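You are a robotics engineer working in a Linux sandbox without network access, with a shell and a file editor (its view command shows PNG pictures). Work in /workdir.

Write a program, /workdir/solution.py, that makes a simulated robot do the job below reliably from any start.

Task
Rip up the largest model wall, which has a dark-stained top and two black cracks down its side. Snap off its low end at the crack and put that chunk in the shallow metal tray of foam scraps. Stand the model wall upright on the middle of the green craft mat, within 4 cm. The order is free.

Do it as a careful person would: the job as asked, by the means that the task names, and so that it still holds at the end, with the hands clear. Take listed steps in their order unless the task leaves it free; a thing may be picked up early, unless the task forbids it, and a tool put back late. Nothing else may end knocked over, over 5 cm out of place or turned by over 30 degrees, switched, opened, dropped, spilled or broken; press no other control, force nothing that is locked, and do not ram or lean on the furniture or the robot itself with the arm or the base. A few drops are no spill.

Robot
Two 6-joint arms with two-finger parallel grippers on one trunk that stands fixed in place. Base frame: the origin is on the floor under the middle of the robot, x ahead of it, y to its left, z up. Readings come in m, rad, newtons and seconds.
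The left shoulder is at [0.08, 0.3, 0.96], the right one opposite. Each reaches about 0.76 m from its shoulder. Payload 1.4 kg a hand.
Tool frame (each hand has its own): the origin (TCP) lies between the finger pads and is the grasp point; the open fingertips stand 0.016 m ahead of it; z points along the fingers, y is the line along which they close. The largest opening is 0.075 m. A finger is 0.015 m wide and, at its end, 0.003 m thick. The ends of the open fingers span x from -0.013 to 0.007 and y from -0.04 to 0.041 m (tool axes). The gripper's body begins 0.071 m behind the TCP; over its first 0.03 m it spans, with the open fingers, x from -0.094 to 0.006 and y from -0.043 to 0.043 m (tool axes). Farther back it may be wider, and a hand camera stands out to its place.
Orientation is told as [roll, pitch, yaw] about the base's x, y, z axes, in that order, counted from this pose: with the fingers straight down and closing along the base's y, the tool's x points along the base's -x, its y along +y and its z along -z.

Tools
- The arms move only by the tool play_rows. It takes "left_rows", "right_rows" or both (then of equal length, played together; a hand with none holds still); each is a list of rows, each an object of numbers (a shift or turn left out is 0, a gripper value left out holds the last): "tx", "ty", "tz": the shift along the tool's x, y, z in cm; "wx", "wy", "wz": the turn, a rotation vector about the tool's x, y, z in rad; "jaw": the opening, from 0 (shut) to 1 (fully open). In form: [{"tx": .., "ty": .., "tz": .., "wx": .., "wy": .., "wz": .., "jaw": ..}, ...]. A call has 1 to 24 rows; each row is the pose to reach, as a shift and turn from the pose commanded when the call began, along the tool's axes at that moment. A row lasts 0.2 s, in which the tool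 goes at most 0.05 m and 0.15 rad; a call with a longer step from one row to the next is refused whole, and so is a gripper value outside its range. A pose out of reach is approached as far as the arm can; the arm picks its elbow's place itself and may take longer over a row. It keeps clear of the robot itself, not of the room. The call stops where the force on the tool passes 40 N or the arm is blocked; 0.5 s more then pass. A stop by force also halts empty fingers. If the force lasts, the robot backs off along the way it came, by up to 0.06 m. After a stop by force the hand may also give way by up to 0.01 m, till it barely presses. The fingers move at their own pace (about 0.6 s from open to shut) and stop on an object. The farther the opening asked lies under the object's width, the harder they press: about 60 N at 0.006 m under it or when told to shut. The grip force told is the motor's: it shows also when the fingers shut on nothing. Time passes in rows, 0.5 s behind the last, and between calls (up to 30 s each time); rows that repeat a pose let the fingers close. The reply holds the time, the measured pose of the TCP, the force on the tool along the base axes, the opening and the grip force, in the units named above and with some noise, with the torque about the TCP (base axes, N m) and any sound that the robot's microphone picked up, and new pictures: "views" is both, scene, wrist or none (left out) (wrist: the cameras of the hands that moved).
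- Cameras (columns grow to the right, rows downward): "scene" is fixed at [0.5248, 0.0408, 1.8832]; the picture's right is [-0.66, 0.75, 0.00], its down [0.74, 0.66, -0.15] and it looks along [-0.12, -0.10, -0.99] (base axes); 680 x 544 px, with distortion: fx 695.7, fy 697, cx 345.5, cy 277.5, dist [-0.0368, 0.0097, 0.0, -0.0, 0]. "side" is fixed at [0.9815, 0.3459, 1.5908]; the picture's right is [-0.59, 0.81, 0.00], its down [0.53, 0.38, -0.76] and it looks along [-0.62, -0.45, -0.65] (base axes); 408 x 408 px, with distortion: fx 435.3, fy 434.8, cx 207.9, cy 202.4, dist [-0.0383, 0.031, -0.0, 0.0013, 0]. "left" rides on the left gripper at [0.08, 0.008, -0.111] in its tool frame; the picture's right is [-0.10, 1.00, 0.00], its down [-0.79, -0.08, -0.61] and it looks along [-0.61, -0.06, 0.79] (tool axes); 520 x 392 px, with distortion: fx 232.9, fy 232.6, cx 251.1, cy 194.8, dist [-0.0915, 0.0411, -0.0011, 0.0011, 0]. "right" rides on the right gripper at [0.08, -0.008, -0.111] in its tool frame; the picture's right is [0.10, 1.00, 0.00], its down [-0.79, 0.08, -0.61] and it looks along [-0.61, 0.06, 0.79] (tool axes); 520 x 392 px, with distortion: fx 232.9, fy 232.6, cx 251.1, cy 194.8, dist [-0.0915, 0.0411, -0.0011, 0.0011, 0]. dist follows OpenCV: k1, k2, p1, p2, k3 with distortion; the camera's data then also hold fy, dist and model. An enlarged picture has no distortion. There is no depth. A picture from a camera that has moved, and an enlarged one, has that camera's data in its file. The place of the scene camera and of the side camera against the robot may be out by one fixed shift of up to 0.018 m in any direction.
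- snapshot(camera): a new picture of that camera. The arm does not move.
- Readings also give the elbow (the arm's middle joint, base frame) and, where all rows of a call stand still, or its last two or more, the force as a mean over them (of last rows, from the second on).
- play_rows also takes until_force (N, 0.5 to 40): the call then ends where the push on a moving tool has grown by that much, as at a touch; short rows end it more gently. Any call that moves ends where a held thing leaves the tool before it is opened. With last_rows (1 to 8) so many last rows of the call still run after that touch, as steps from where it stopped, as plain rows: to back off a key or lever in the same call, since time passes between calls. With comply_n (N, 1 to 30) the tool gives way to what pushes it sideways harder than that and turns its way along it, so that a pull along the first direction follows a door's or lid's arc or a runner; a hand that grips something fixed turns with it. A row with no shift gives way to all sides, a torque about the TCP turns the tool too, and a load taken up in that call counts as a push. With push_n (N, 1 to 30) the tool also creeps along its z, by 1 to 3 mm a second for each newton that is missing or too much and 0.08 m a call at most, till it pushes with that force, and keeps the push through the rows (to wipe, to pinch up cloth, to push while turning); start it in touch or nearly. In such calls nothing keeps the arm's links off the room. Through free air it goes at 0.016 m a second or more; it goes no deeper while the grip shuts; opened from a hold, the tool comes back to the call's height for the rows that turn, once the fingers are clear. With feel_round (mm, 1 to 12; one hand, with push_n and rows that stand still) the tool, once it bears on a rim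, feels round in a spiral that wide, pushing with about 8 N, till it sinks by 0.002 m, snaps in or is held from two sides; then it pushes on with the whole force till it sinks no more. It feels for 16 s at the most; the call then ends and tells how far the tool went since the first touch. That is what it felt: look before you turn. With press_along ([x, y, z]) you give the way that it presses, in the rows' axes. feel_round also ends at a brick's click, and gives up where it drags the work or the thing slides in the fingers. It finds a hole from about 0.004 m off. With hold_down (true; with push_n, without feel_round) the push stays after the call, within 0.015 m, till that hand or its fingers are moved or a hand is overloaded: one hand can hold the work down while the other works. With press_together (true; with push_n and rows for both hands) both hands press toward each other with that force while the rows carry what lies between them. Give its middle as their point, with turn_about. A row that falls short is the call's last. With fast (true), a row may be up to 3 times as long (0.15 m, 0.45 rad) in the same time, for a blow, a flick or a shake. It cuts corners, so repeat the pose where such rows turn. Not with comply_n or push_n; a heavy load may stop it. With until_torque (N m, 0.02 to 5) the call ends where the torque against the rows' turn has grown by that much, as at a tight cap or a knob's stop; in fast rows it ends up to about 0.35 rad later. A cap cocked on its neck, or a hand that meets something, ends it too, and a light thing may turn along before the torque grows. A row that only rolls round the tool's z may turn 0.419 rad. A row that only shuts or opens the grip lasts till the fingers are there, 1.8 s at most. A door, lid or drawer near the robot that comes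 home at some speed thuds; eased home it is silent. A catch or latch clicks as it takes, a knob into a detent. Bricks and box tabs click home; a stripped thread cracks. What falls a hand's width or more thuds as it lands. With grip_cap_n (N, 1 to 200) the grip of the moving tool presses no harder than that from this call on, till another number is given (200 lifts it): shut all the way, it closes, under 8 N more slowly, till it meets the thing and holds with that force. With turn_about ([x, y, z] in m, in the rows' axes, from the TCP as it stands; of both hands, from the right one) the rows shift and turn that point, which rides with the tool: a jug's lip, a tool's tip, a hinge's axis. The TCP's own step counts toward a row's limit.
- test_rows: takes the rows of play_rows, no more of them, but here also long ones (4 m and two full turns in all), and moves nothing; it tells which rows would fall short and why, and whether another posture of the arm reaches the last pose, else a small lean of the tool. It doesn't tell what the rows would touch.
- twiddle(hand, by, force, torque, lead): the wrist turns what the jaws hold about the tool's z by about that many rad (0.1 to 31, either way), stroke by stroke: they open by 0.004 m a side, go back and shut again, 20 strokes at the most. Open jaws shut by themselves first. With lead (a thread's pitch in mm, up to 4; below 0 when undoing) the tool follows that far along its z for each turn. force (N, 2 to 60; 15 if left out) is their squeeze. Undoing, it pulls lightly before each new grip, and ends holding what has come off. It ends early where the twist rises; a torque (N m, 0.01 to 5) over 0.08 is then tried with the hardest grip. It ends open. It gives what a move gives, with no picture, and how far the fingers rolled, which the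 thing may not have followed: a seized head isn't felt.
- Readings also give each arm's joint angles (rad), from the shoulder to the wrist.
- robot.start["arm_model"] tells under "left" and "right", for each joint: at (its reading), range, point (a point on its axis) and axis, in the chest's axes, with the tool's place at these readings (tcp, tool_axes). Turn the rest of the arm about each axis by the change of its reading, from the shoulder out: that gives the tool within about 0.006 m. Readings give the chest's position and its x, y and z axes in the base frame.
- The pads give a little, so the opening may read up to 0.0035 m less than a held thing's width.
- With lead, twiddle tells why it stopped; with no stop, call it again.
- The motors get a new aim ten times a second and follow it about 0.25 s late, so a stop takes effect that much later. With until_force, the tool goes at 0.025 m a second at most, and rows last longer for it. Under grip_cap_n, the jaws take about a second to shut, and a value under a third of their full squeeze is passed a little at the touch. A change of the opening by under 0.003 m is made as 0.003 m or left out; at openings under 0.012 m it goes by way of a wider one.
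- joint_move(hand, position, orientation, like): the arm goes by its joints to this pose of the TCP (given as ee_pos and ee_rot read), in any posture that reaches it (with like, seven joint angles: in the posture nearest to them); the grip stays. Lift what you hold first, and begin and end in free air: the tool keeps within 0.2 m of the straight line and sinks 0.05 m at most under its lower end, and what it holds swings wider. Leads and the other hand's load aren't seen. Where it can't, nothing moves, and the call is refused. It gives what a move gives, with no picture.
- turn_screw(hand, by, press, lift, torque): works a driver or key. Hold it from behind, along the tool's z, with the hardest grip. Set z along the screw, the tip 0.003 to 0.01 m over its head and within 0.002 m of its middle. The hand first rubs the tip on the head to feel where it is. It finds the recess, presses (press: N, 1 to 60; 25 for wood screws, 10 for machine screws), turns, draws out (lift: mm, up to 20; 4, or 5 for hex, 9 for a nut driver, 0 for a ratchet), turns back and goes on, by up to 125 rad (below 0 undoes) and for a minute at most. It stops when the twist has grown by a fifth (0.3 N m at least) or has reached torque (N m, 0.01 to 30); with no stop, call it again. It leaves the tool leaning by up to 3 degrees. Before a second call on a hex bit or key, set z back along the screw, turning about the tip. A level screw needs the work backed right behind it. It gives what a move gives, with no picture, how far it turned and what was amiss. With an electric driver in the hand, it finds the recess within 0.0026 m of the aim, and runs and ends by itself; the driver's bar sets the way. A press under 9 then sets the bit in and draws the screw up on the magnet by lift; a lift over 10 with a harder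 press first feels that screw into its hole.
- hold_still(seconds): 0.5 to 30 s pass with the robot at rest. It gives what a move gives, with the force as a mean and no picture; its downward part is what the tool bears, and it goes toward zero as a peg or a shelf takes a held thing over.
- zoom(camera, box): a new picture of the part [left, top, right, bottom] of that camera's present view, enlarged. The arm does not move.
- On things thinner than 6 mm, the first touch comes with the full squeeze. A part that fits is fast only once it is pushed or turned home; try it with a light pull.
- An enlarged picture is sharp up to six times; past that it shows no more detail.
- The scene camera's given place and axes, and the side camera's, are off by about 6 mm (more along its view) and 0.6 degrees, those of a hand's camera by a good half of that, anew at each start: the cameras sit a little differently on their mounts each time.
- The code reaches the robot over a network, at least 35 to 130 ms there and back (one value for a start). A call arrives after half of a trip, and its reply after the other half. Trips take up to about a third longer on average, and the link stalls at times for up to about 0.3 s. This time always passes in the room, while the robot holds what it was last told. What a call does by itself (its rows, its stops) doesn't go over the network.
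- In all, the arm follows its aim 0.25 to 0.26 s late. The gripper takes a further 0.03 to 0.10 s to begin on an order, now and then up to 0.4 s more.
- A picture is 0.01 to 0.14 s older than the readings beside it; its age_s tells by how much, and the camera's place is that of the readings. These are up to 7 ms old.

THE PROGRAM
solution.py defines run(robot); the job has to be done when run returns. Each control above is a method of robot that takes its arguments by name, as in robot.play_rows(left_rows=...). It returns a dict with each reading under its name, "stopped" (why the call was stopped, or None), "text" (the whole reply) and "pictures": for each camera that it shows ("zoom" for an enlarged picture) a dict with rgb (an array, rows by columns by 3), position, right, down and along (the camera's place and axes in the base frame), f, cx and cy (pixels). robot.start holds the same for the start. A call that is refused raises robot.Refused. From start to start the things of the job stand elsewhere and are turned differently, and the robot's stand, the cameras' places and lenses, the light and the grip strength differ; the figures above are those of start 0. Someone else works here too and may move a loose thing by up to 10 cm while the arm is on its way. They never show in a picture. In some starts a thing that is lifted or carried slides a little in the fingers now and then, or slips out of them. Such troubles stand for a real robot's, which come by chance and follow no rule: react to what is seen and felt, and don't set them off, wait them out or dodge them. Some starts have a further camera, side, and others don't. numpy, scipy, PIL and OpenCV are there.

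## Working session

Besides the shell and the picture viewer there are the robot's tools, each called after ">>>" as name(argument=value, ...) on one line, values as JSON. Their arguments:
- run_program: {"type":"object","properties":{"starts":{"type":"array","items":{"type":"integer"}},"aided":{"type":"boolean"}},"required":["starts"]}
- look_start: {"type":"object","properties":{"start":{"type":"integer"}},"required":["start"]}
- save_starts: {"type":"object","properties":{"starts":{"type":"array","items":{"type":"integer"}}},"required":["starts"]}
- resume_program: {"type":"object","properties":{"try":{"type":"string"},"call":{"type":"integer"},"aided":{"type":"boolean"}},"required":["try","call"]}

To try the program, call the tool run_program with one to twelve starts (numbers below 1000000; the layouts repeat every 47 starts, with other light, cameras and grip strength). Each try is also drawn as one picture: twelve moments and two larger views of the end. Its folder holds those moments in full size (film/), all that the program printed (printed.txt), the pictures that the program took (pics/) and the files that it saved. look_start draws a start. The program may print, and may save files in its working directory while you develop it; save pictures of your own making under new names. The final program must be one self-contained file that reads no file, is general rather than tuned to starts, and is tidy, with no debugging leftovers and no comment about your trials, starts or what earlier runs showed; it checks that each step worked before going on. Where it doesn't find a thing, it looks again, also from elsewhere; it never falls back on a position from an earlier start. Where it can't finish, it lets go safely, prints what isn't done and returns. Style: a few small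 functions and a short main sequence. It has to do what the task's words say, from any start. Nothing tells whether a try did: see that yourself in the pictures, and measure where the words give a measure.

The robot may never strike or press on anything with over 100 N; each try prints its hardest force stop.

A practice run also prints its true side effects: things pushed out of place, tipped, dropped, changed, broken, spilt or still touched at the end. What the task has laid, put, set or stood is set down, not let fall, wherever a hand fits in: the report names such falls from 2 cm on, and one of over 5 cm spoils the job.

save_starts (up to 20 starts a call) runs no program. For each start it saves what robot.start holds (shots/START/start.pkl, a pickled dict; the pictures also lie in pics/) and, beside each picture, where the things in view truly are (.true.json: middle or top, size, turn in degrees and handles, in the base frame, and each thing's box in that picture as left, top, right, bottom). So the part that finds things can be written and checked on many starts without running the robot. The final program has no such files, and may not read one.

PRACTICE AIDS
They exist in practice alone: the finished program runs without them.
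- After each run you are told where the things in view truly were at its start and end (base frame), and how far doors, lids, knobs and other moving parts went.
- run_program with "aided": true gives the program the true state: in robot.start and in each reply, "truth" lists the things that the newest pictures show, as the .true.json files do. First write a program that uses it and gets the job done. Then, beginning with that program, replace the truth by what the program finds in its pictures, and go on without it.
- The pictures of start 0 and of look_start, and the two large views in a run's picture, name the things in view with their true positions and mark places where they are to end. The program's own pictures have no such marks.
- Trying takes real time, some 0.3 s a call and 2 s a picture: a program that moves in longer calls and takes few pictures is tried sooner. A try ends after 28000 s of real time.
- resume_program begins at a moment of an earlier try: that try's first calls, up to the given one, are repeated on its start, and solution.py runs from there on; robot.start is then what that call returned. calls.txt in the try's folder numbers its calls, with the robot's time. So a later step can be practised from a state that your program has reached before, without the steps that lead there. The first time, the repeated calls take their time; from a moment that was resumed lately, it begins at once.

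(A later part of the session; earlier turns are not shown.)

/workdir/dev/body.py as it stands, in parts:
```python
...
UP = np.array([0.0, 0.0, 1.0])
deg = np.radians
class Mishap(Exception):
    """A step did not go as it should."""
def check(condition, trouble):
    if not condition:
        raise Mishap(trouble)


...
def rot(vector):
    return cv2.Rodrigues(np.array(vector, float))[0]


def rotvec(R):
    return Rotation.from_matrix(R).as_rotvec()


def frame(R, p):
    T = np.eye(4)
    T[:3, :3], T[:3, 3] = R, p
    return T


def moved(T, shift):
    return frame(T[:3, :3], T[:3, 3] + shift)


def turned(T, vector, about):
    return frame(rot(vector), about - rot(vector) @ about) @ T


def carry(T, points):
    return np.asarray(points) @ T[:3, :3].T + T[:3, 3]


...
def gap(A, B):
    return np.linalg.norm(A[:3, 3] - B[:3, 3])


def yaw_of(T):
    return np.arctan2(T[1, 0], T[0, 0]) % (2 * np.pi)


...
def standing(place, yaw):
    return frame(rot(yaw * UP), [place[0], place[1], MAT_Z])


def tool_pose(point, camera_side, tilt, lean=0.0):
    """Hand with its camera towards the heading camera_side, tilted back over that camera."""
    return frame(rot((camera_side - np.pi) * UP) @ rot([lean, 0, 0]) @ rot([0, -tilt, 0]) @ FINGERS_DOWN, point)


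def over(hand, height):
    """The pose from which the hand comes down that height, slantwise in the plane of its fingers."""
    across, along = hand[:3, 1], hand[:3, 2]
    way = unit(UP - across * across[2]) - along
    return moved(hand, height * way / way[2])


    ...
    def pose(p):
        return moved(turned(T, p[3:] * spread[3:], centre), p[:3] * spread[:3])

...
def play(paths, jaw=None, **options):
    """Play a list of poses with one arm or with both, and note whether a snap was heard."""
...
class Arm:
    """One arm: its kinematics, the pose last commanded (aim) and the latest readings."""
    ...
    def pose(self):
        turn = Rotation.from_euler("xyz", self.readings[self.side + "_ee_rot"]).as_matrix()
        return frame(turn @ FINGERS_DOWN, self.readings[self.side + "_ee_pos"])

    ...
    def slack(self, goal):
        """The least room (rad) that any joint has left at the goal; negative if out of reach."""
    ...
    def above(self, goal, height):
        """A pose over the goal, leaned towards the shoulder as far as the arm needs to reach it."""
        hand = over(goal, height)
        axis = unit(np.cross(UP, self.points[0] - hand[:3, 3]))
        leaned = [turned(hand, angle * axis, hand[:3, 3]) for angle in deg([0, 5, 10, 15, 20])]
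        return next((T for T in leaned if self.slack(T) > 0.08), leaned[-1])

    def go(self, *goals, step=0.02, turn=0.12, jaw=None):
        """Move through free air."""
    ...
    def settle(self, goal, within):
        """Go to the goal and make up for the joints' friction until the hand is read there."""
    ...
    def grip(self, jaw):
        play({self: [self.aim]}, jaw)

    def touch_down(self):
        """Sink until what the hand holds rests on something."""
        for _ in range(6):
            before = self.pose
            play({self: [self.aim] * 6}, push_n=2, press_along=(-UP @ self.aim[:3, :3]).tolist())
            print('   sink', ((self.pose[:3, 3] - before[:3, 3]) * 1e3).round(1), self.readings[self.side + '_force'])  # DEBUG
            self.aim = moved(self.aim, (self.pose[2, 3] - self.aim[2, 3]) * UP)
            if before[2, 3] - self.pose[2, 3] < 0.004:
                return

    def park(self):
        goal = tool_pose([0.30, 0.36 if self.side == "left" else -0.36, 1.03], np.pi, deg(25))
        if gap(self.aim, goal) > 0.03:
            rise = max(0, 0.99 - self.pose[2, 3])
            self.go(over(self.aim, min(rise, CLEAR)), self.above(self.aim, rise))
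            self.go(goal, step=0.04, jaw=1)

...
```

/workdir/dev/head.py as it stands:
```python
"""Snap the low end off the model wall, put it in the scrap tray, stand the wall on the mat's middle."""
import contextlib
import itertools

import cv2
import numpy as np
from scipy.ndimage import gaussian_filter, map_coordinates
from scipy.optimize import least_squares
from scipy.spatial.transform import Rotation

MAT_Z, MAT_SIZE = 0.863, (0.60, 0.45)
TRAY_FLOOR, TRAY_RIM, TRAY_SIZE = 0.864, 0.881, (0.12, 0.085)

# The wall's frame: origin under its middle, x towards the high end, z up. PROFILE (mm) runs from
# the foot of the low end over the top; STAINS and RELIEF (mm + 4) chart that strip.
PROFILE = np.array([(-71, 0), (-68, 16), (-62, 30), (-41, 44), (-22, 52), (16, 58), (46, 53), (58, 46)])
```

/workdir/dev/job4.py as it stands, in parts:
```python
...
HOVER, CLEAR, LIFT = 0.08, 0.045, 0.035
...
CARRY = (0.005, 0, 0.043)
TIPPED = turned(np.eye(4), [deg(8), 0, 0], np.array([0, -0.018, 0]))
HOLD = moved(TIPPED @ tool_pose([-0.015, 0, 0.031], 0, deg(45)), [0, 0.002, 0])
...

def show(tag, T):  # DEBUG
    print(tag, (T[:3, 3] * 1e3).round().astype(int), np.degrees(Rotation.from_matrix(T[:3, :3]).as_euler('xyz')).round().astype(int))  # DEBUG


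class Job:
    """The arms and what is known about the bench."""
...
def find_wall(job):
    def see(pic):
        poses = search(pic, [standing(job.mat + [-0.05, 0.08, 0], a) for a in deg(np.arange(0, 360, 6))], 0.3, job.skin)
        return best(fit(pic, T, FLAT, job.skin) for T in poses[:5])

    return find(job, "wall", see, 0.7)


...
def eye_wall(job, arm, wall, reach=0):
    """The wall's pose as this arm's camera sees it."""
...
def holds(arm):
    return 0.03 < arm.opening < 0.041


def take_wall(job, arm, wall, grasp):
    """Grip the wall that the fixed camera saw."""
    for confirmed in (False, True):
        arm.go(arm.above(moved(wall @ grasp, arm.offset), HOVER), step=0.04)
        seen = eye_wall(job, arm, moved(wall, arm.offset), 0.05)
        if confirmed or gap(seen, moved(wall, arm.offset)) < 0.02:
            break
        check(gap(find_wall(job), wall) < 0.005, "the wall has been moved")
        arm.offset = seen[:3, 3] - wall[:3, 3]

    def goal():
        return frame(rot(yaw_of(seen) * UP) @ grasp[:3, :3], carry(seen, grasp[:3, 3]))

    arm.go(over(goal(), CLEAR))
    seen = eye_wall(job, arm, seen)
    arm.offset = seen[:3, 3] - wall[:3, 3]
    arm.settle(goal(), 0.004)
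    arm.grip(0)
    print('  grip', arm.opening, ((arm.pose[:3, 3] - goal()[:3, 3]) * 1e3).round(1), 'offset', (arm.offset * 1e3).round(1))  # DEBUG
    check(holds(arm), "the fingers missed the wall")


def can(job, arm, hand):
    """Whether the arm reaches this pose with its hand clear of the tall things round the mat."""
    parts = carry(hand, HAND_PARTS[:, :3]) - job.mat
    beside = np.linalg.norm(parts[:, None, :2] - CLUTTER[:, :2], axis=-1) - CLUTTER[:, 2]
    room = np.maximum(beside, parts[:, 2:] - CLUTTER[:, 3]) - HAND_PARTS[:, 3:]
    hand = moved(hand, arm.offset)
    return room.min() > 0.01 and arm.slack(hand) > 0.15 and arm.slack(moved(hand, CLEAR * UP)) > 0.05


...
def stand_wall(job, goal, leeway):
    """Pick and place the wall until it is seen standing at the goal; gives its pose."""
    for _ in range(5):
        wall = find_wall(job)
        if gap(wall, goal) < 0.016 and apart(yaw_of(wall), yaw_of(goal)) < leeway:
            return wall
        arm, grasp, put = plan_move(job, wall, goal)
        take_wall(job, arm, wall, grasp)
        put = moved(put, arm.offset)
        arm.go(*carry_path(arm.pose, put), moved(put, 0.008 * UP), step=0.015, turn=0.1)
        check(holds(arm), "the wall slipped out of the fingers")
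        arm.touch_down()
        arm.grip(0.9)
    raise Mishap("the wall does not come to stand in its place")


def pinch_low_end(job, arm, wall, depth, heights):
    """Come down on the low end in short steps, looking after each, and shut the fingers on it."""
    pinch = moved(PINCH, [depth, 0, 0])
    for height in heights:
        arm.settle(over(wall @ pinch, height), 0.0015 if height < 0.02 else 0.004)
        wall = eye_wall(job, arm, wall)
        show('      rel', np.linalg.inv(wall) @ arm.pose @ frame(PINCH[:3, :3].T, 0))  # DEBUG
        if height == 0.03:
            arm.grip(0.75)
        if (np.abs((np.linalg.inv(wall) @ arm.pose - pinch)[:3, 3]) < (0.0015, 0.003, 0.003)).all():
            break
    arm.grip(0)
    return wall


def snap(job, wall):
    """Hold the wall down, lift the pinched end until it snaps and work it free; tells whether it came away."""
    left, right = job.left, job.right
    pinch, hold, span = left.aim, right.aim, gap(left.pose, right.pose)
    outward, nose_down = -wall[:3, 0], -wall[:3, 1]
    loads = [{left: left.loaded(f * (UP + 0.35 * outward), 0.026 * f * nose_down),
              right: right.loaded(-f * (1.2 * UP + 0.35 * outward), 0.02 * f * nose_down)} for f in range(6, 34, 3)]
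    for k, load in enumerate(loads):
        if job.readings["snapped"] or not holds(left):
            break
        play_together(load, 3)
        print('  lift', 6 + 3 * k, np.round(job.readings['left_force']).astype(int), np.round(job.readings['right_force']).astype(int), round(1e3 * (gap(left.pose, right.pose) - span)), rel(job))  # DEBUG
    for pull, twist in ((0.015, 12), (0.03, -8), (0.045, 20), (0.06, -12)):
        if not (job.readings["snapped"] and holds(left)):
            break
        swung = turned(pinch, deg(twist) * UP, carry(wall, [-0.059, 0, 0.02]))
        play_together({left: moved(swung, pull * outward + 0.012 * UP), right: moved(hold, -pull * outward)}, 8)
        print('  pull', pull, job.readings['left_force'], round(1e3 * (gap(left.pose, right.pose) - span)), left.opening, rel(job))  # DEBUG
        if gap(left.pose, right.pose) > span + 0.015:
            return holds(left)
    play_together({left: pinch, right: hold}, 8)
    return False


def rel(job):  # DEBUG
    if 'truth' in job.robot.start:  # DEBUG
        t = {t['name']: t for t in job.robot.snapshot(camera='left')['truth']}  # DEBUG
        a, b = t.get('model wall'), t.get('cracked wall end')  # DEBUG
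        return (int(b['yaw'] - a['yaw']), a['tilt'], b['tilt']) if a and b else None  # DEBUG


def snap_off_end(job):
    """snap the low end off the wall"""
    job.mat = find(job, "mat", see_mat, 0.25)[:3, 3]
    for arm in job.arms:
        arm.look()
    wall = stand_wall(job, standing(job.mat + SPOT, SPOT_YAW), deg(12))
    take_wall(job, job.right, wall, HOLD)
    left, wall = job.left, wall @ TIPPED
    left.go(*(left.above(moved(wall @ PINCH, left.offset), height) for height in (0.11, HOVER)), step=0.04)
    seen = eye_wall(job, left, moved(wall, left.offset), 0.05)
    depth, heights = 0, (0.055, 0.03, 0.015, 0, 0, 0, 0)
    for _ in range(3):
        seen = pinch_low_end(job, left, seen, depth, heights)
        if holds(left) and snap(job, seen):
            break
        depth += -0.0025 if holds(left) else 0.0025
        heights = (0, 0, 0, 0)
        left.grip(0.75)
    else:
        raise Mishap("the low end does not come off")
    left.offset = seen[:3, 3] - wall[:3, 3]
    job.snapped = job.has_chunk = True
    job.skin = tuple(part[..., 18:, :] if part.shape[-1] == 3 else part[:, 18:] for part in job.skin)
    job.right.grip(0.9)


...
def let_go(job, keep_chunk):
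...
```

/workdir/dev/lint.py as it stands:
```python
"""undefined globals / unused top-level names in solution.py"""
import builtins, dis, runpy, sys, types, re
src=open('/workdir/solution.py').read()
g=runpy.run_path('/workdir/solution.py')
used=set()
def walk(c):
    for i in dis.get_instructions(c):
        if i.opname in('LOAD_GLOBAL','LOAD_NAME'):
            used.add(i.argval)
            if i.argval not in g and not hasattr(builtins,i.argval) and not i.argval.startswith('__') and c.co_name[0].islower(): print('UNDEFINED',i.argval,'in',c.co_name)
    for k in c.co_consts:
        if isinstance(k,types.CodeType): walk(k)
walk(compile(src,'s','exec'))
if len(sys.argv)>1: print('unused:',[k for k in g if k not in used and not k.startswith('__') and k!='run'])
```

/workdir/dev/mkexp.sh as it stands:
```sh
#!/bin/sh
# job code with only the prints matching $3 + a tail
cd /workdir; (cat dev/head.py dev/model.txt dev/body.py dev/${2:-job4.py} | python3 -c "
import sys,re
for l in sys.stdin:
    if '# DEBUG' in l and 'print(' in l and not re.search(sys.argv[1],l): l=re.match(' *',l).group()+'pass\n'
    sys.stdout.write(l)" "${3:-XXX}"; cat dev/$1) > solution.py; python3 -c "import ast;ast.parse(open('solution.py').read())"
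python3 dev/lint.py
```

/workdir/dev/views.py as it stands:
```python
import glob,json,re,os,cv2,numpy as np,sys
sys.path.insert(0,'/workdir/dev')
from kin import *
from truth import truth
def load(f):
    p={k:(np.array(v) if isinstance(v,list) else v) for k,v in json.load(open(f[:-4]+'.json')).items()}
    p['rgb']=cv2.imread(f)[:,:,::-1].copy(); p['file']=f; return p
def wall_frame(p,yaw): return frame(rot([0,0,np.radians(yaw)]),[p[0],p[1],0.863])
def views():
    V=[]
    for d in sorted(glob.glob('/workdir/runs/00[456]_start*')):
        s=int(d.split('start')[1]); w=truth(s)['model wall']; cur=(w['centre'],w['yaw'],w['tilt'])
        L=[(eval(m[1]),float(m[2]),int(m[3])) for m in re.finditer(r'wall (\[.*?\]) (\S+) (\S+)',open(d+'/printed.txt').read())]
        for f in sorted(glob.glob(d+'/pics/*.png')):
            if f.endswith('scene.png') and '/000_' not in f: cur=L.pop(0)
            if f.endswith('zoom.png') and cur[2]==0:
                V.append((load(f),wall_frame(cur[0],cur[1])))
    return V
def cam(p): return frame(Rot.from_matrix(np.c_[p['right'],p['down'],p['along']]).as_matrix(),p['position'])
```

>>> run_program(starts=[7,1], aided=true)

```text
start 7: the program ran to its end; ended at 30 s after 21 calls; force stops 0; side effects: none; picture: runs/053_start7/film.png
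truly, at the start (base frame, m): cracked wall end middle [0.607, -0.113, 0.88], turned -168.0 degrees; scrap tray middle [0.585, 0.242, 0.871], turned 6.0 degrees; model wall middle [0.544, -0.125, 0.895], turned -168.0 degrees; middle of the craft mat top [0.662, -0.154, 0.863], turned 90.0 degrees; dryer heat switch middle [0.581, -0.324, 0.902], slid to 0.01 (shut 0.0, open 0.02); red paint brush middle [0.459, -0.132, 0.867], turned 91.0 degrees; black paint bottle middle [0.5, 0.35, 0.909], turned 65.0 degrees; lid middle [0.5, 0.35, 0.953], turned 65.0 degrees; white paint bottle middle [0.508, 0.408, 0.909], turned 77.0 degrees; lid middle [0.508, 0.408, 0.953], turned 77.0 degrees; foam offcut middle [0.549, 0.248, 0.869], turned -84.0 degrees; grey paint bottle middle [0.5, 0.466, 0.909], turned 89.0 degrees; hair dryer middle [0.637, -0.369, 0.9], turned 6.0 degrees; lid middle [0.5, 0.466, 0.953], turned 89.0 degrees; foam offcut middle [0.557, 0.219, 0.869], turned -84.0 degrees; umber paint bottle middle [0.508, 0.524, 0.909], turned 101.0 degrees
truly, at the end (base frame, m): cracked wall end middle [0.554, -0.014, 0.88], turned -125.0 degrees; scrap tray middle [0.585, 0.242, 0.871], turned 6.0 degrees; model wall middle [0.517, -0.067, 0.895], turned -125.0 degrees; middle of the craft mat top [0.662, -0.154, 0.863], turned 90.0 degrees; red paint brush middle [0.459, -0.132, 0.867], turned 91.0 degrees; square palette middle [0.598, 0.012, 0.864], turned 90.0 degrees; long palette middle [0.543, 0.084, 0.864], turned 90.0 degrees; craft mat middle [0.662, -0.154, 0.861], turned 90.0 degrees; rinse tin middle [0.678, 0.065, 0.901], turned 90.0 degrees; lid middle [0.5, 0.35, 0.953], turned 65.0 degrees; lid middle [0.508, 0.408, 0.953], turned 77.0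 degrees; lid middle [0.5, 0.466, 0.953], turned 89.0 degrees; black paint bottle middle [0.5, 0.35, 0.909], turned 65.0 degrees; white paint bottle middle [0.508, 0.408, 0.909], turned 77.0 degrees; grey paint bottle middle [0.5, 0.466, 0.909], turned 89.0 degrees; dryer heat switch middle [0.581, -0.324, 0.902], slid to 0.01 (shut 0.0, open 0.02)
truly, parts that move: dryer heat switch slides from 0 (shut) to 20 (open) mm: 10 at the start, 10 to 10 on the way, 10 at the end; dryer speed switch slides from 0 (shut) to 20 (open) mm: 0 at the start, 0 to 0 on the way, 0 at the end
   !! 30.0 ['right'] ['stopped in row 16 (right hand): the held thing left the tool; the commanded pose is now the measured one']
the arm was stopped: stopped in row 16 (right hand): the held thing left the tool; the commanded pose is now the measured one

start 1: the program ran to its end; ended at 76 s after 58 calls; force stops 0; side effects: craft mat is still touched; wall is still touched; wall/end is still touched; picture: runs/053_start1/film.png
truly, at the start (base frame, m): cracked wall end middle [0.592, -0.066, 0.88], turned -105.0 degrees; scrap tray middle [0.488, 0.176, 0.871], turned 7.0 degrees; model wall middle [0.575, -0.128, 0.895], turned -105.0 degrees; middle of the craft mat top [0.612, -0.204, 0.863], turned 90.0 degrees; red paint brush middle [0.409, -0.182, 0.867], turned 91.0 degrees; black paint bottle middle [0.45, 0.3, 0.909], turned 65.0 degrees; lid middle [0.45, 0.3, 0.953], turned 65.0 degrees; white paint bottle middle [0.458, 0.358, 0.909], turned 77.0 degrees; lid middle [0.458, 0.358, 0.953], turned 77.0 degrees; grey paint bottle middle [0.45, 0.416, 0.909], turned 89.0 degrees; foam offcut middle [0.452, 0.181, 0.869], turned -82.0 degrees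; dryer speed switch middle [0.537, -0.426, 0.91], slid to 0.0 (shut 0.0, open 0.02); lid middle [0.45, 0.416, 0.953], turned 89.0 degrees; foam offcut middle [0.461, 0.153, 0.869], turned -83.0 degrees; umber paint bottle middle [0.458, 0.474, 0.909], turned 101.0 degrees; craft mat middle [0.612, -0.204, 0.861], turned 90.0 degrees
truly, at the end (base frame, m): cracked wall end middle [0.49, -0.041, 0.881], turned -118.0 degrees; scrap tray middle [0.488, 0.176, 0.871], turned 7.0 degrees; model wall middle [0.466, -0.102, 0.898], turned -89.0 degrees; middle of the craft mat top [0.612, -0.204, 0.863], turned 90.0 degrees; long palette middle [0.493, 0.034, 0.864], turned 90.0 degrees; square palette middle [0.552, -0.038, 0.864], turned 88.0 degrees; red paint brush middle [0.409, -0.182, 0.867], turned 91.0 degrees; foam offcut middle [0.43, 0.082, 0.861], turned 140.0 degrees; rinse tin middle [0.628, 0.015, 0.901], turned 90.0 degrees; foam offcut middle [0.461, 0.153, 0.869], turned -83.0 degrees; craft mat middle [0.612, -0.204, 0.861], turned 90.0 degrees; foam offcut middle [0.529, 0.17, 0.869], turned -83.0 degrees; foam offcut middle [0.452, 0.181, 0.869], turned -82.0 degrees; blue mop brush middle [0.736, -0.16, 0.868], turned 94.0 degrees; dryer heat switch middle [0.531, -0.374, 0.902], slid to 0.01 (shut 0.0, open 0.02); wash pot middle [0.7, 0.2, 0.883], turned 90.0 degrees
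truly, parts that move: dryer speed switch slides from 0 (shut) to 20 (open) mm: 0 at the start, 0 to 0 on the way, 0 at the end; dryer heat switch slides from 0 (shut) to 20 (open) mm: 10 at the start, 10 to 10 on the way, 10 at the end
   !! 34.1 ['right'] ['heard: pop']
the wall is not where it was
```

```bash
cd /workdir && sed -n 14,28p runs/053_start1/calls.txt | tr '\n' ';'; echo; cat dev/t_patch.py; cd runs/053_start1/pics; ls *.png | tr '\n' ' '
```

```text
14 22.8 s play_rows;15 22.9 s snapshot;16 24.8 s play_rows;17 25.0 s snapshot;18 26.5 s play_rows;19 27.3 s play_rows;20 29.1 s play_rows;21 32.3 s play_rows;22 34.1 s play_rows;23 35.2 s play_rows;24 37.1 s play_rows;25 41.1 s play_rows;26 41.3 s snapshot;27 46.4 s play_rows;28 46.5 s snapshot;
import sys,glob,time,numpy as np,cv2
sys.path.insert(0,'dev'); sys.path.insert(0,'.')
from views import load
from solution import *
def patch(pic,centre,half=0.06,cell=0.002):
    grid,view=plan_view(pic,centre,half,cell,centre[2])
    return grid-centre, UP, np.nan_to_num(view.mean(-1),nan=np.nanmean(view))
for d in sorted(glob.glob('runs/00[68]_*')):
    fs=sorted(glob.glob(d+'/pics/*.png')); scene=None
    for f in fs:
        if f.endswith('scene.png') and (scene is None or '/000' in scene['file']): scene=load(f)
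    for f in fs:
        if (f.endswith('right.png') or f.endswith('left.png')) and '/000' not in f:
            pic=load(f)
            way=unit(pic['along']-0.45*pic['down']); c=pic['position']+way*(MAT_Z-pic['position'][2])/way[2]
            t=time.time(); sk=patch(scene,c)
            T=search(pic,[frame(np.eye(3),c)],0.05,sk)[0]
            s,V=fit(pic,T,FREE,sk)
            print(f[5:],f'h={pic["position"][2]-MAT_Z:.2f} s={s:.2f}',((T[:3,3]-c)*1e3).round(),((V[:3,3]-c)*1e3).round(),np.degrees(rotvec(V[:3,:3])).round(1),f'{time.time()-t:.1f}s')
000_left.png 000_right.png 000_scene.png 000_side.png 006_scene.png 007_right.png 008_left.png 009_scene.png 011_right.png 015_scene.png 017_right.png 020_right.png 031_scene.png 034_right.png 036_right.png 042_left.png 046_left.png 049_left.png 054_left.png 057_left.png 069_left.png 
```

```bash
cd /workdir
cp dev/job4.py dev/job5.py && python3 - <<'E'
p='/workdir/dev/body.py'; s=open(p).read()
old=s[s.index("    def touch_down(self):"):s.index("    def park(self):")]
new='''    def touch_down(self):
        """Sink in short steps until the hand no longer follows, because it or its load rests on something."""
        heights = [self.pose[2, 3]]
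        while len(heights) < 14 and (len(heights) < 3 or heights[-3] - heights[-1] > 0.004
                                     or self.aim[2, 3] > heights[-1] - 0.004):
            play({self: [moved(self.aim, -0.005 * UP)]})
            heights.append(self.pose[2, 3])
        print('   sink', (np.diff(heights) * 1e3).round().astype(int), 'lag %.0f' % (1e3 * (heights[-1] - self.aim[2, 3])), self.readings[self.side + '_force'][2])  # DEBUG

'''
s=s.replace(old,new)
open(p,'w').write(s)

p='/workdir/dev/job5.py'; s=open(p).read()
old=s[s.index("def take_wall("):s.index("def can(job")]
new='''def approach(job, arm, wall, grasp):
    """Hover over the wall that the fixed camera saw; gives its pose as this arm sees it."""
    arm.go(*(arm.above(moved(wall @ grasp, arm.offset), height) for height in (HOVER + 0.03, HOVER)), step=0.04)
    return eye_wall(job, arm, moved(wall, arm.offset), 0.05)


def grip_wall(job, arm, seen, grasp):
    """Come down on the wall and shut the fingers; gives its pose as last seen."""
    def goal():
        return frame(rot(yaw_of(seen) * UP) @ grasp[:3, :3], carry(seen, grasp[:3, 3]))

    arm.go(over(goal(), CLEAR))
    seen = eye_wall(job, arm, seen)
    arm.settle(goal(), 0.004)
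    arm.grip(0)
    print('  grip', arm.opening, ((arm.pose[:3, 3] - goal()[:3, 3]) * 1e3).round(1))  # DEBUG
    check(holds(arm), "the fingers missed the wall")
    return seen


def take_wall(job, arm, wall, grasp):
    """Grip the wall, and learn from it how this arm's places differ from the fixed camera's."""
    seen = approach(job, arm, wall, grasp)
    if gap(seen, moved(wall, arm.offset)) > 0.02:
        check(gap(find_wall(job), wall) < 0.005, "the wall has been moved")
        arm.offset = seen[:3, 3] - wall[:3, 3]
        seen = approach(job, arm, wall, grasp)
    arm.offset = grip_wall(job, arm, seen, grasp)[:3, 3] - wall[:3, 3]


'''
s=s.replace(old,new)
s=s.replace("moved(put, 0.008 * UP), step=0.015","moved(put, 0.015 * UP), step=0.015")
old=s[s.index("def pinch_low_end("):s.index("def snap(job")]
new='''def pinch_low_end(job, arm, wall, pinch, heights):
    """Come down on the low end in short steps, looking after each, and shut the fingers on it."""
    for height in heights:
        arm.settle(over(wall @ pinch, height), 0.0015 if height < 0.02 else 0.004)
        wall = eye_wall(job, arm, wall)
        show('      rel', np.linalg.inv(wall) @ arm.pose @ frame(PINCH[:3, :3].T, 0))  # DEBUG
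        if height == 0.03:
            arm.grip(0.8)
        if (np.abs((np.linalg.inv(wall) @ arm.pose - pinch)[:3, 3]) < (0.0015, 0.003, 0.003)).all():
            break
    arm.grip(0)
    return wall


'''
s=s.replace(old,new)
old=s[s.index("    take_wall(job, job.right, wall, HOLD)"):s.index("    left.offset = seen[:3, 3] - wall[:3, 3]")]
new='''    left, right = job.left, job.right
    seen = pinch_low_end(job, left, approach(job, left, wall, LEANED_PINCH), LEANED_PINCH, (0.055, 0.03, 0.015, 0, 0, 0, 0))
    print('  pinched', left.opening, rel(job))  # DEBUG
    check(holds(left), "the fingers missed the low end")
    grip_wall(job, right, approach(job, right, wall, HOLD), HOLD)
    print('  held', rel(job))  # DEBUG
    depth = 0
    for _ in range(3):
        if holds(left) and snap(job, seen):
            break
        depth += -0.0025 if holds(left) else 0.0025
        left.grip(0.8)
        seen = pinch_low_end(job, left, seen, moved(PINCH, [depth, 0, 0]), (0, 0, 0, 0))
    else:
        raise Mishap("the low end does not come off")
'''
s=s.replace(old,new)
old=s[s.index("TIPPED = "):s.index("def show(")]
new='''HOLD = tool_pose([-0.015, 0, 0.031], 0, deg(45), -deg(8))
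PINCH = tool_pose([-0.0775, 0, 0.021], np.pi, deg(45))
LEANED_PINCH = tool_pose([-0.0775, 0, 0.022], np.pi, deg(45), deg(4))


'''
s=s.replace(old,new)
open(p,'w').write(s)
E
cat > dev/exp12_tail.py <<'E'


def run(robot):
    job = Job(robot)
    for _ in range(2):
        try:
            snap_off_end(job); print('SNAPPED'); return
        except Mishap as e:
            print(e)
            if job.readings['snapped']: return
            let_go(job, False)
E
sh dev/mkexp.sh exp12_tail.py job5.py "'  lift|'  pull|!!|sink|pinched|held"
python3 - <<'E'
import sys,pickle,numpy as np
sys.path.insert(0,'/workdir')
import solution as S
T=S.turned(np.eye(4), [S.deg(8), 0, 0], np.array([0, -0.018, 0]))
print(np.degrees(S.rotvec((T@S.tool_pose([-.015,0,.031],0,S.deg(45)))[:3,:3]@S.HOLD[:3,:3].T)).round(1), np.degrees(S.rotvec((T@S.PINCH)[:3,:3]@S.LEANED_PINCH[:3,:3].T)).round(1))
start=pickle.load(open('/workdir/shots/0/start.pkl','rb'))
for mat in ((.662,-.154),(.662,-.254),(.562,-.154),(.562,-.254)):
    W=S.standing(np.r_[mat,0]+S.SPOT,S.SPOT_YAW); L=S.Arm(None,'left',start); R=S.Arm(None,'right',start)
    print(mat,[[round(L.slack(S.moved(S.over(W@S.tool_pose([-.0775,0,.022],np.pi,S.deg(45),S.deg(a)),h),[.02,-.015,0])),2) for h in (0,.055)] for a in (-4,0,4,8)],[round(R.slack(S.moved(W@S.tool_pose([-.015,0,.031],0,S.deg(45),-S.deg(a)),[.02,0,0])),2) for a in (-4,0,4,8)])
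E
grep -h "left eye" runs/024_*/printed.txt runs/011_*/printed.txt | awk 'NR%4==1' | head -14
```

```text
[0. 0. 0.] [ 4. -0. -0.]
(0.662, -0.154) [[np.float64(0.43), np.float64(0.12)], [np.float64(0.61), np.float64(0.44)], [np.float64(0.75), np.float64(0.61)], [np.float64(0.86), np.float64(0.75)]] [np.float64(0.3), np.float64(0.5), np.float64(0.65), np.float64(0.78)]
(0.662, -0.254) [[-1.0, -1.0], [-1.0, -1.0], [np.float64(0.22), np.float64(0.1)], [np.float64(0.42), np.float64(0.42)]] [np.float64(0.22), np.float64(0.37), np.float64(0.51), np.float64(0.64)]
(0.562, -0.154) [[np.float64(0.85), np.float64(0.72)], [np.float64(0.88), np.float64(0.82)], [np.float64(0.92), np.float64(0.9)], [np.float64(0.96), np.float64(0.94)]] [np.float64(0.79), np.float64(0.83), np.float64(0.85), np.float64(0.88)]
(0.562, -0.254) [[np.float64(0.93), np.float64(0.77)], [np.float64(0.98), np.float64(0.86)], [np.float64(1.02), np.float64(0.96)], [np.float64(1.07), np.float64(1.04)]] [np.float64(0.59), np.float64(0.69), np.float64(0.71), np.float64(0.72)]
  left eye 0.88 [ 476 -111  882] [ 13  -3 -87]
  left eye 0.81 [ 470 -108  882] [ 11  -4 -91]
  left eye 0.60 [ 483 -119  881] [ 12  -5 -87]
  left eye 0.62 [ 486 -152  873] [ 11  -6 -91]
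  left eye 0.78 [ 476 -114  874] [ 10  -2 -89]
  left eye 0.87 [ 516 -154  879] [  9  -3 -82]
  left eye 0.86 [495 -51 862] [ -3  -3 -88]
  left eye 0.80 [498 -50 866] [ -4  -5 -91]
  left eye 0.85 [507 -52 862] [  0  -3 -86]
  left eye 0.81 [505 -51 866] [ -4  -5 -91]
  left eye 0.79 [510 -39 868] [ -3  -2 -89]
  left eye 0.82 [515 -47 866] [ -3  -5 -88]
  left eye 0.78 [512 -42 869] [ -4  -5 -91]
```

```bash
cd /workdir && python3 - <<'E'
p='/workdir/dev/job5.py'; s=open(p).read()
s=s.replace("HOLD = tool_pose([-0.015, 0, 0.031], 0, deg(45), -deg(8))","HOLD = tool_pose([-0.015, 0, 0.031], 0, deg(45))")
s=s.replace("LEANED_PINCH = tool_pose([-0.0775, 0, 0.022], np.pi, deg(45), deg(4))\n","")
old=s[s.index("def grip_wall("):s.index("def can(job")]
new='''def grip_wall(job, arm, wall, hand_at):
    """Come down to hand_at(wall), with one more look on the way, and shut the fingers; gives the wall's pose."""
    arm.go(over(hand_at(wall), CLEAR))
    wall = eye_wall(job, arm, wall)
    arm.settle(hand_at(wall), 0.004)
    arm.grip(0)
    print('  grip', arm.opening, ((arm.pose[:3, 3] - hand_at(wall)[:3, 3]) * 1e3).round(1))  # DEBUG
    check(holds(arm), "the fingers missed the wall")
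    return wall


def take_wall(job, arm, wall, grasp):
    """Grip the wall, and learn from it how this arm's places differ from the fixed camera's."""
    seen = approach(job, arm, wall, grasp)
    if gap(seen, moved(wall, arm.offset)) > 0.02:
        check(gap(find_wall(job), wall) < 0.005, "the wall has been moved")
        arm.offset = seen[:3, 3] - wall[:3, 3]
        seen = approach(job, arm, wall, grasp)
    seen = grip_wall(job, arm, seen, lambda T: frame(rot(yaw_of(T) * UP) @ grasp[:3, :3], carry(T, grasp[:3, 3])))
    arm.offset = seen[:3, 3] - wall[:3, 3]


def reachable(arm, wall, grasp):
    """The hand's pose for a grasp on the wall at the spot, leaned towards the robot as far as the arm needs."""
    hands = [wall @ moved(turned(grasp, [a, 0, 0], grasp[:3, 3]), 0.02 * a * UP) for a in deg([0, 3, 6, 9, 12])]
    return next((T for T in hands if min(arm.slack(T), arm.slack(over(T, CLEAR))) > 0.2), hands[-1])


'''
s=s.replace(old,new)
old=s[s.index("def pinch_low_end("):s.index("def snap(job")]
new='''def pinch_low_end(job, arm, wall, pinch, heights):
    """Come down on the low end in short steps, looking after each, and shut the fingers on it."""
    for height in heights:
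        arm.settle(over(reachable(arm, wall, pinch), height), 0.0015 if height < 0.02 else 0.004)
        wall = eye_wall(job, arm, wall)
        show('      rel', np.linalg.inv(wall) @ arm.pose @ frame(PINCH[:3, :3].T, 0))  # DEBUG
        if height == 0.03:
            arm.grip(0.8)
        if (np.abs((arm.pose - reachable(arm, wall, pinch))[:3, 3] @ wall[:3, :3]) < (0.0015, 0.003, 0.003)).all():
            break
    arm.grip(0)
    return wall


'''
s=s.replace(old,new)
s=s.replace("approach(job, left, wall, LEANED_PINCH), LEANED_PINCH,","approach(job, left, wall, PINCH), PINCH,")
s=s.replace("grip_wall(job, right, approach(job, right, wall, HOLD), HOLD)","grip_wall(job, right, approach(job, right, wall, HOLD), lambda T: reachable(right, T, HOLD))")
open(p,'w').write(s)
E
sh dev/mkexp.sh exp12_tail.py job5.py "'  lift|'  pull|!!|sink|pinched|held"
```

```text
(no output)
```

>>> run_program(starts=[7,1,0], aided=true)

```text
start 7: the program ran to its end; ended at 146 s after 125 calls; force stops 0; side effects: none; picture: runs/054_start7/film.png
truly, at the start (base frame, m): cracked wall end middle [0.607, -0.113, 0.88], turned -168.0 degrees; scrap tray middle [0.585, 0.242, 0.871], turned 6.0 degrees; model wall middle [0.544, -0.125, 0.895], turned -168.0 degrees; middle of the craft mat top [0.662, -0.154, 0.863], turned 90.0 degrees; dryer heat switch middle [0.581, -0.324, 0.902], slid to 0.01 (shut 0.0, open 0.02); red paint brush middle [0.459, -0.132, 0.867], turned 91.0 degrees; black paint bottle middle [0.5, 0.35, 0.909], turned 65.0 degrees; lid middle [0.5, 0.35, 0.953], turned 65.0 degrees; white paint bottle middle [0.508, 0.408, 0.909], turned 77.0 degrees; lid middle [0.508, 0.408, 0.953], turned 77.0 degrees; foam offcut middle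 [0.549, 0.248, 0.869], turned -84.0 degrees; grey paint bottle middle [0.5, 0.466, 0.909], turned 89.0 degrees; hair dryer middle [0.637, -0.369, 0.9], turned 6.0 degrees; lid middle [0.5, 0.466, 0.953], turned 89.0 degrees; foam offcut middle [0.557, 0.219, 0.869], turned -84.0 degrees; umber paint bottle middle [0.508, 0.524, 0.909], turned 101.0 degrees
truly, at the end (base frame, m): cracked wall end middle [0.508, 0.018, 0.88], turned -100.0 degrees; scrap tray middle [0.585, 0.242, 0.871], turned 6.0 degrees; model wall middle [0.497, -0.045, 0.895], turned -100.0 degrees; middle of the craft mat top [0.662, -0.154, 0.863], turned 90.0 degrees; lid middle [0.5, 0.35, 0.953], turned 65.0 degrees; lid middle [0.508, 0.408, 0.953], turned 77.0 degrees; black paint bottle middle [0.5, 0.35, 0.909], turned 65.0 degrees; lid middle [0.5, 0.466, 0.953], turned 89.0 degrees; white paint bottle middle [0.508, 0.408, 0.909], turned 77.0 degrees; grey paint bottle middle [0.5, 0.466, 0.909], turned 89.0 degrees; lid middle [0.508, 0.524, 0.953], turned 101.0 degrees; umber paint bottle middle [0.508, 0.524, 0.909], turned 101.0 degrees; dryer heat switch middle [0.581, -0.324, 0.902], slid to 0.01 (shut 0.0, open 0.02); dryer speed switch middle [0.587, -0.376, 0.91], slid to 0.0 (shut 0.0, open 0.02); lid middle [0.5, 0.582, 0.953], turned 113.0 degrees; foam offcut middle [0.549, 0.248, 0.869], turned -84.0 degrees
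truly, parts that move: dryer heat switch slides from 0 (shut) to 20 (open) mm: 10 at the start, 10 to 10 on the way, 10 at the end; dryer speed switch slides from 0 (shut) to 20 (open) mm: 0 at the start, 0 to 0 on the way, 0 at the end
   sink [-4 -6 -4 -5  0 -1] lag 8 6.7
  pinched 0.0364 (0, 0, 0)
  held (0, 0, 0)
  lift 6 [-5  0 -5] [1 2 8] 3 (0, 0, 0)
  lift 9 [ 5 -3 -8] [ 4  4 11] 4 (0, 0, 0)
  lift 12 [  0  -3 -10] [ 2  4 14] 4 (0, 0, 0)
  lift 15 [-10  -2 -14] [ 5  6 18] 4 (0, 0, 0)
  lift 18 [ -2  -4 -16] [-3  5 19] 5 (0, 0, 0)
  lift 21 [ -3  -5 -18] [-3  6 21] 4 (0, 0, 0)
  lift 24 [ -1  -5 -22] [ 3  9 26] 6 (0, 0, 0)
   !! 81.5 ['left', 'right'] ['stopped in row 3 (right hand): the arm was blocked; the commanded pose is now the measured one']
the arm was stopped: stopped in row 3 (right hand): the arm was blocked; the commanded pose is now the measured one
   sink [-1  0] lag 9 3.4
   sink [-1  0] lag 9 8.4
   !! resync right [-0.006 -0.001 -0.027] [0.9, 0.7, -1.7]
  pinched 0.0364 (-1, 0, 0)
the fingers missed the wall
   sink [0 0] lag 14 4.3
   sink [ 0 -1] lag 29 7.2

start 1: the program ran to its end; ended at 85 s after 66 calls; force stops 0; side effects: wall is still touched; wall/end is still touched; picture: runs/054_start1/film.png
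truly, at the start (base frame, m): cracked wall end middle [0.592, -0.066, 0.88], turned -105.0 degrees; scrap tray middle [0.488, 0.176, 0.871], turned 7.0 degrees; model wall middle [0.575, -0.128, 0.895], turned -105.0 degrees; middle of the craft mat top [0.612, -0.204, 0.863], turned 90.0 degrees; red paint brush middle [0.409, -0.182, 0.867], turned 91.0 degrees; black paint bottle middle [0.45, 0.3, 0.909], turned 65.0 degrees; lid middle [0.45, 0.3, 0.953], turned 65.0 degrees; white paint bottle middle [0.458, 0.358, 0.909], turned 77.0 degrees; lid middle [0.458, 0.358, 0.953], turned 77.0 degrees; grey paint bottle middle [0.45, 0.416, 0.909], turned 89.0 degrees; foam offcut middle [0.452, 0.181, 0.869], turned -82.0 degrees; dryer speed switch middle [0.537, -0.426, 0.91], slid to 0.0 (shut 0.0, open 0.02); lid middle [0.45, 0.416, 0.953], turned 89.0 degrees; foam offcut middle [0.461, 0.153, 0.869], turned -83.0 degrees; umber paint bottle middle [0.458, 0.474, 0.909], turned 101.0 degrees; craft mat middle [0.612, -0.204, 0.861], turned 90.0 degrees
truly, at the end (base frame, m): cracked wall end middle [0.454, -0.027, 0.89], turned -76.0 degrees; scrap tray middle [0.488, 0.176, 0.871], turned 7.0 degrees; model wall middle [0.47, -0.09, 0.899], turned -76.0 degrees; middle of the craft mat top [0.612, -0.204, 0.863], turned 90.0 degrees; long palette middle [0.493, 0.034, 0.864], turned 90.0 degrees; red paint brush middle [0.409, -0.182, 0.867], turned 91.0 degrees; square palette middle [0.548, -0.038, 0.864], turned 90.0 degrees; craft mat middle [0.612, -0.204, 0.861], turned 90.0 degrees; foam offcut middle [0.461, 0.153, 0.869], turned -83.0 degrees; rinse tin middle [0.628, 0.015, 0.901], turned 90.0 degrees; foam offcut middle [0.452, 0.181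, 0.869], turned -82.0 degrees; foam offcut middle [0.529, 0.17, 0.869], turned -83.0 degrees; dryer heat switch middle [0.531, -0.374, 0.902], slid to 0.01 (shut 0.0, open 0.02); blue mop brush middle [0.736, -0.16, 0.868], turned 94.0 degrees; dryer speed switch middle [0.537, -0.426, 0.91], slid to 0.0 (shut 0.0, open 0.02); black paint bottle middle [0.45, 0.3, 0.909], turned 65.0 degrees
truly, parts that move: dryer speed switch slides from 0 (shut) to 20 (open) mm: 0 at the start, 0 to 0 on the way, 0 at the end; dryer heat switch slides from 0 (shut) to 20 (open) mm: 10 at the start, 10 to 10 on the way, 10 at the end
   !! 35.8 ['right'] ['heard: pop']
   !! 36.6 ['right'] ['heard: snap']
   sink [-5 -2  0 -1] lag 8 4.2
  pinched 0.0362 (0, 0, 0)
  held (0, 0, 0)
  pull 0.015 [5.6, -2.6, -0.1] 6 0.0362 (1, 2, 2)
  pull 0.03 [-9.1, -5.1, -1.7] 13 0.0365 (-1, 5, 5)
  pull 0.045 [5.5, -8.4, -1.5] 17 0.0362 (1, 6, 6)
SNAPPED

start 0: the program ran to its end; ended at 110 s after 90 calls; force stops 0; side effects: wall/end is still touched; picture: runs/054_start0/film.png
truly, at the start (base frame, m): cracked wall end middle [0.461, -0.107, 0.881], turned -20.0 degrees; scrap tray middle [0.518, 0.143, 0.871], turned 83.0 degrees; model wall middle [0.521, -0.131, 0.896], turned -20.0 degrees; middle of the craft mat top [0.612, -0.254, 0.863], turned 90.0 degrees; red paint brush middle [0.409, -0.232, 0.867], turned 91.0 degrees; black paint bottle middle [0.45, 0.25, 0.909], turned 65.0 degrees; white paint bottle middle [0.458, 0.308, 0.909], turned 77.0 degrees; grey paint bottle middle [0.45, 0.366, 0.909], turned 89.0 degrees; lid middle [0.45, 0.25, 0.953], turned 65.0 degrees; lid middle [0.458, 0.308, 0.953], turned 77.0 degrees; lid middle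 [0.45, 0.366, 0.953], turned 89.0 degrees; umber paint bottle middle [0.458, 0.424, 0.909], turned 101.0 degrees; lid middle [0.458, 0.424, 0.953], turned 101.0 degrees; ochre paint bottle middle [0.45, 0.482, 0.909], turned 113.0 degrees; lid middle [0.45, 0.482, 0.953], turned 113.0 degrees; foam offcut middle [0.534, 0.181, 0.869], turned -7.0 degrees
truly, at the end (base frame, m): cracked wall end middle [0.45, -0.076, 0.882], turned -78.0 degrees; scrap tray middle [0.518, 0.143, 0.871], turned 83.0 degrees; model wall middle [0.455, -0.154, 0.895], turned -86.0 degrees; middle of the craft mat top [0.612, -0.254, 0.863], turned 90.0 degrees; long palette middle [0.493, -0.016, 0.864], turned 90.0 degrees; red paint brush middle [0.409, -0.232, 0.867], turned 91.0 degrees; square palette middle [0.547, -0.094, 0.864], turned 91.0 degrees; foam offcut middle [0.43, 0.032, 0.861], turned 140.0 degrees; rinse tin middle [0.628, -0.035, 0.901], turned 90.0 degrees; foam offcut middle [0.504, 0.109, 0.869], turned -7.0 degrees; craft mat middle [0.612, -0.254, 0.861], turned 90.0 degrees; foam offcut middle [0.534, 0.111, 0.869], turned -7.0 degrees; foam offcut middle [0.534, 0.181, 0.869], turned -7.0 degrees; blue mop brush middle [0.736, -0.21, 0.868], turned 94.0 degrees; dryer heat switch middle [0.531, -0.424, 0.902], slid to 0.01 (shut 0.0, open 0.02); black paint bottle middle [0.45, 0.25, 0.909], turned 65.0 degrees
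truly, parts that move: dryer heat switch slides from 0 (shut) to 20 (open) mm: 10 at the start, 10 to 10 on the way, 10 at the end; dryer speed switch slides from 0 (shut) to 20 (open) mm: 0 at the start, 0 to 0 on the way, 0 at the end
   !! 34.7 ['left'] ['stopped in row 19 (left hand): the held thing left the tool; the commanded pose is now the measured one']
the arm was stopped: stopped in row 19 (left hand): the held thing left the tool; the commanded pose is now the measured one
   sink [-3 -4 -3 -2  0] lag 8 5.1
  pinched 0.0364 (0, 0, 0)
  held (0, 0, 0)
  lift 6 [ 0  0 -5] [3 0 9] 4 (0, 0, 0)
  lift 9 [ 2 -3 -8] [ 0  2 12] 5 (0, 0, 0)
  lift 12 [-10   3 -14] [ 3  3 17] 6 (0, 0, 0)
  lift 15 [  3  -5 -14] [ 2  4 18] 6 (0, 0, 0)
  lift 18 [  6  -8 -14] [ 3  4 23] 7 (0, 0, 0)
   !! 106.6 ['left', 'right'] ['heard: pop']
  lift 21 [  1  -8 -20] [ 2  5 25] 9 (0, 0, 0)
  pull 0.015 [7.2, -4.3, -1.3] 16 0.036 (8, 2, 1)
SNAPPED
```

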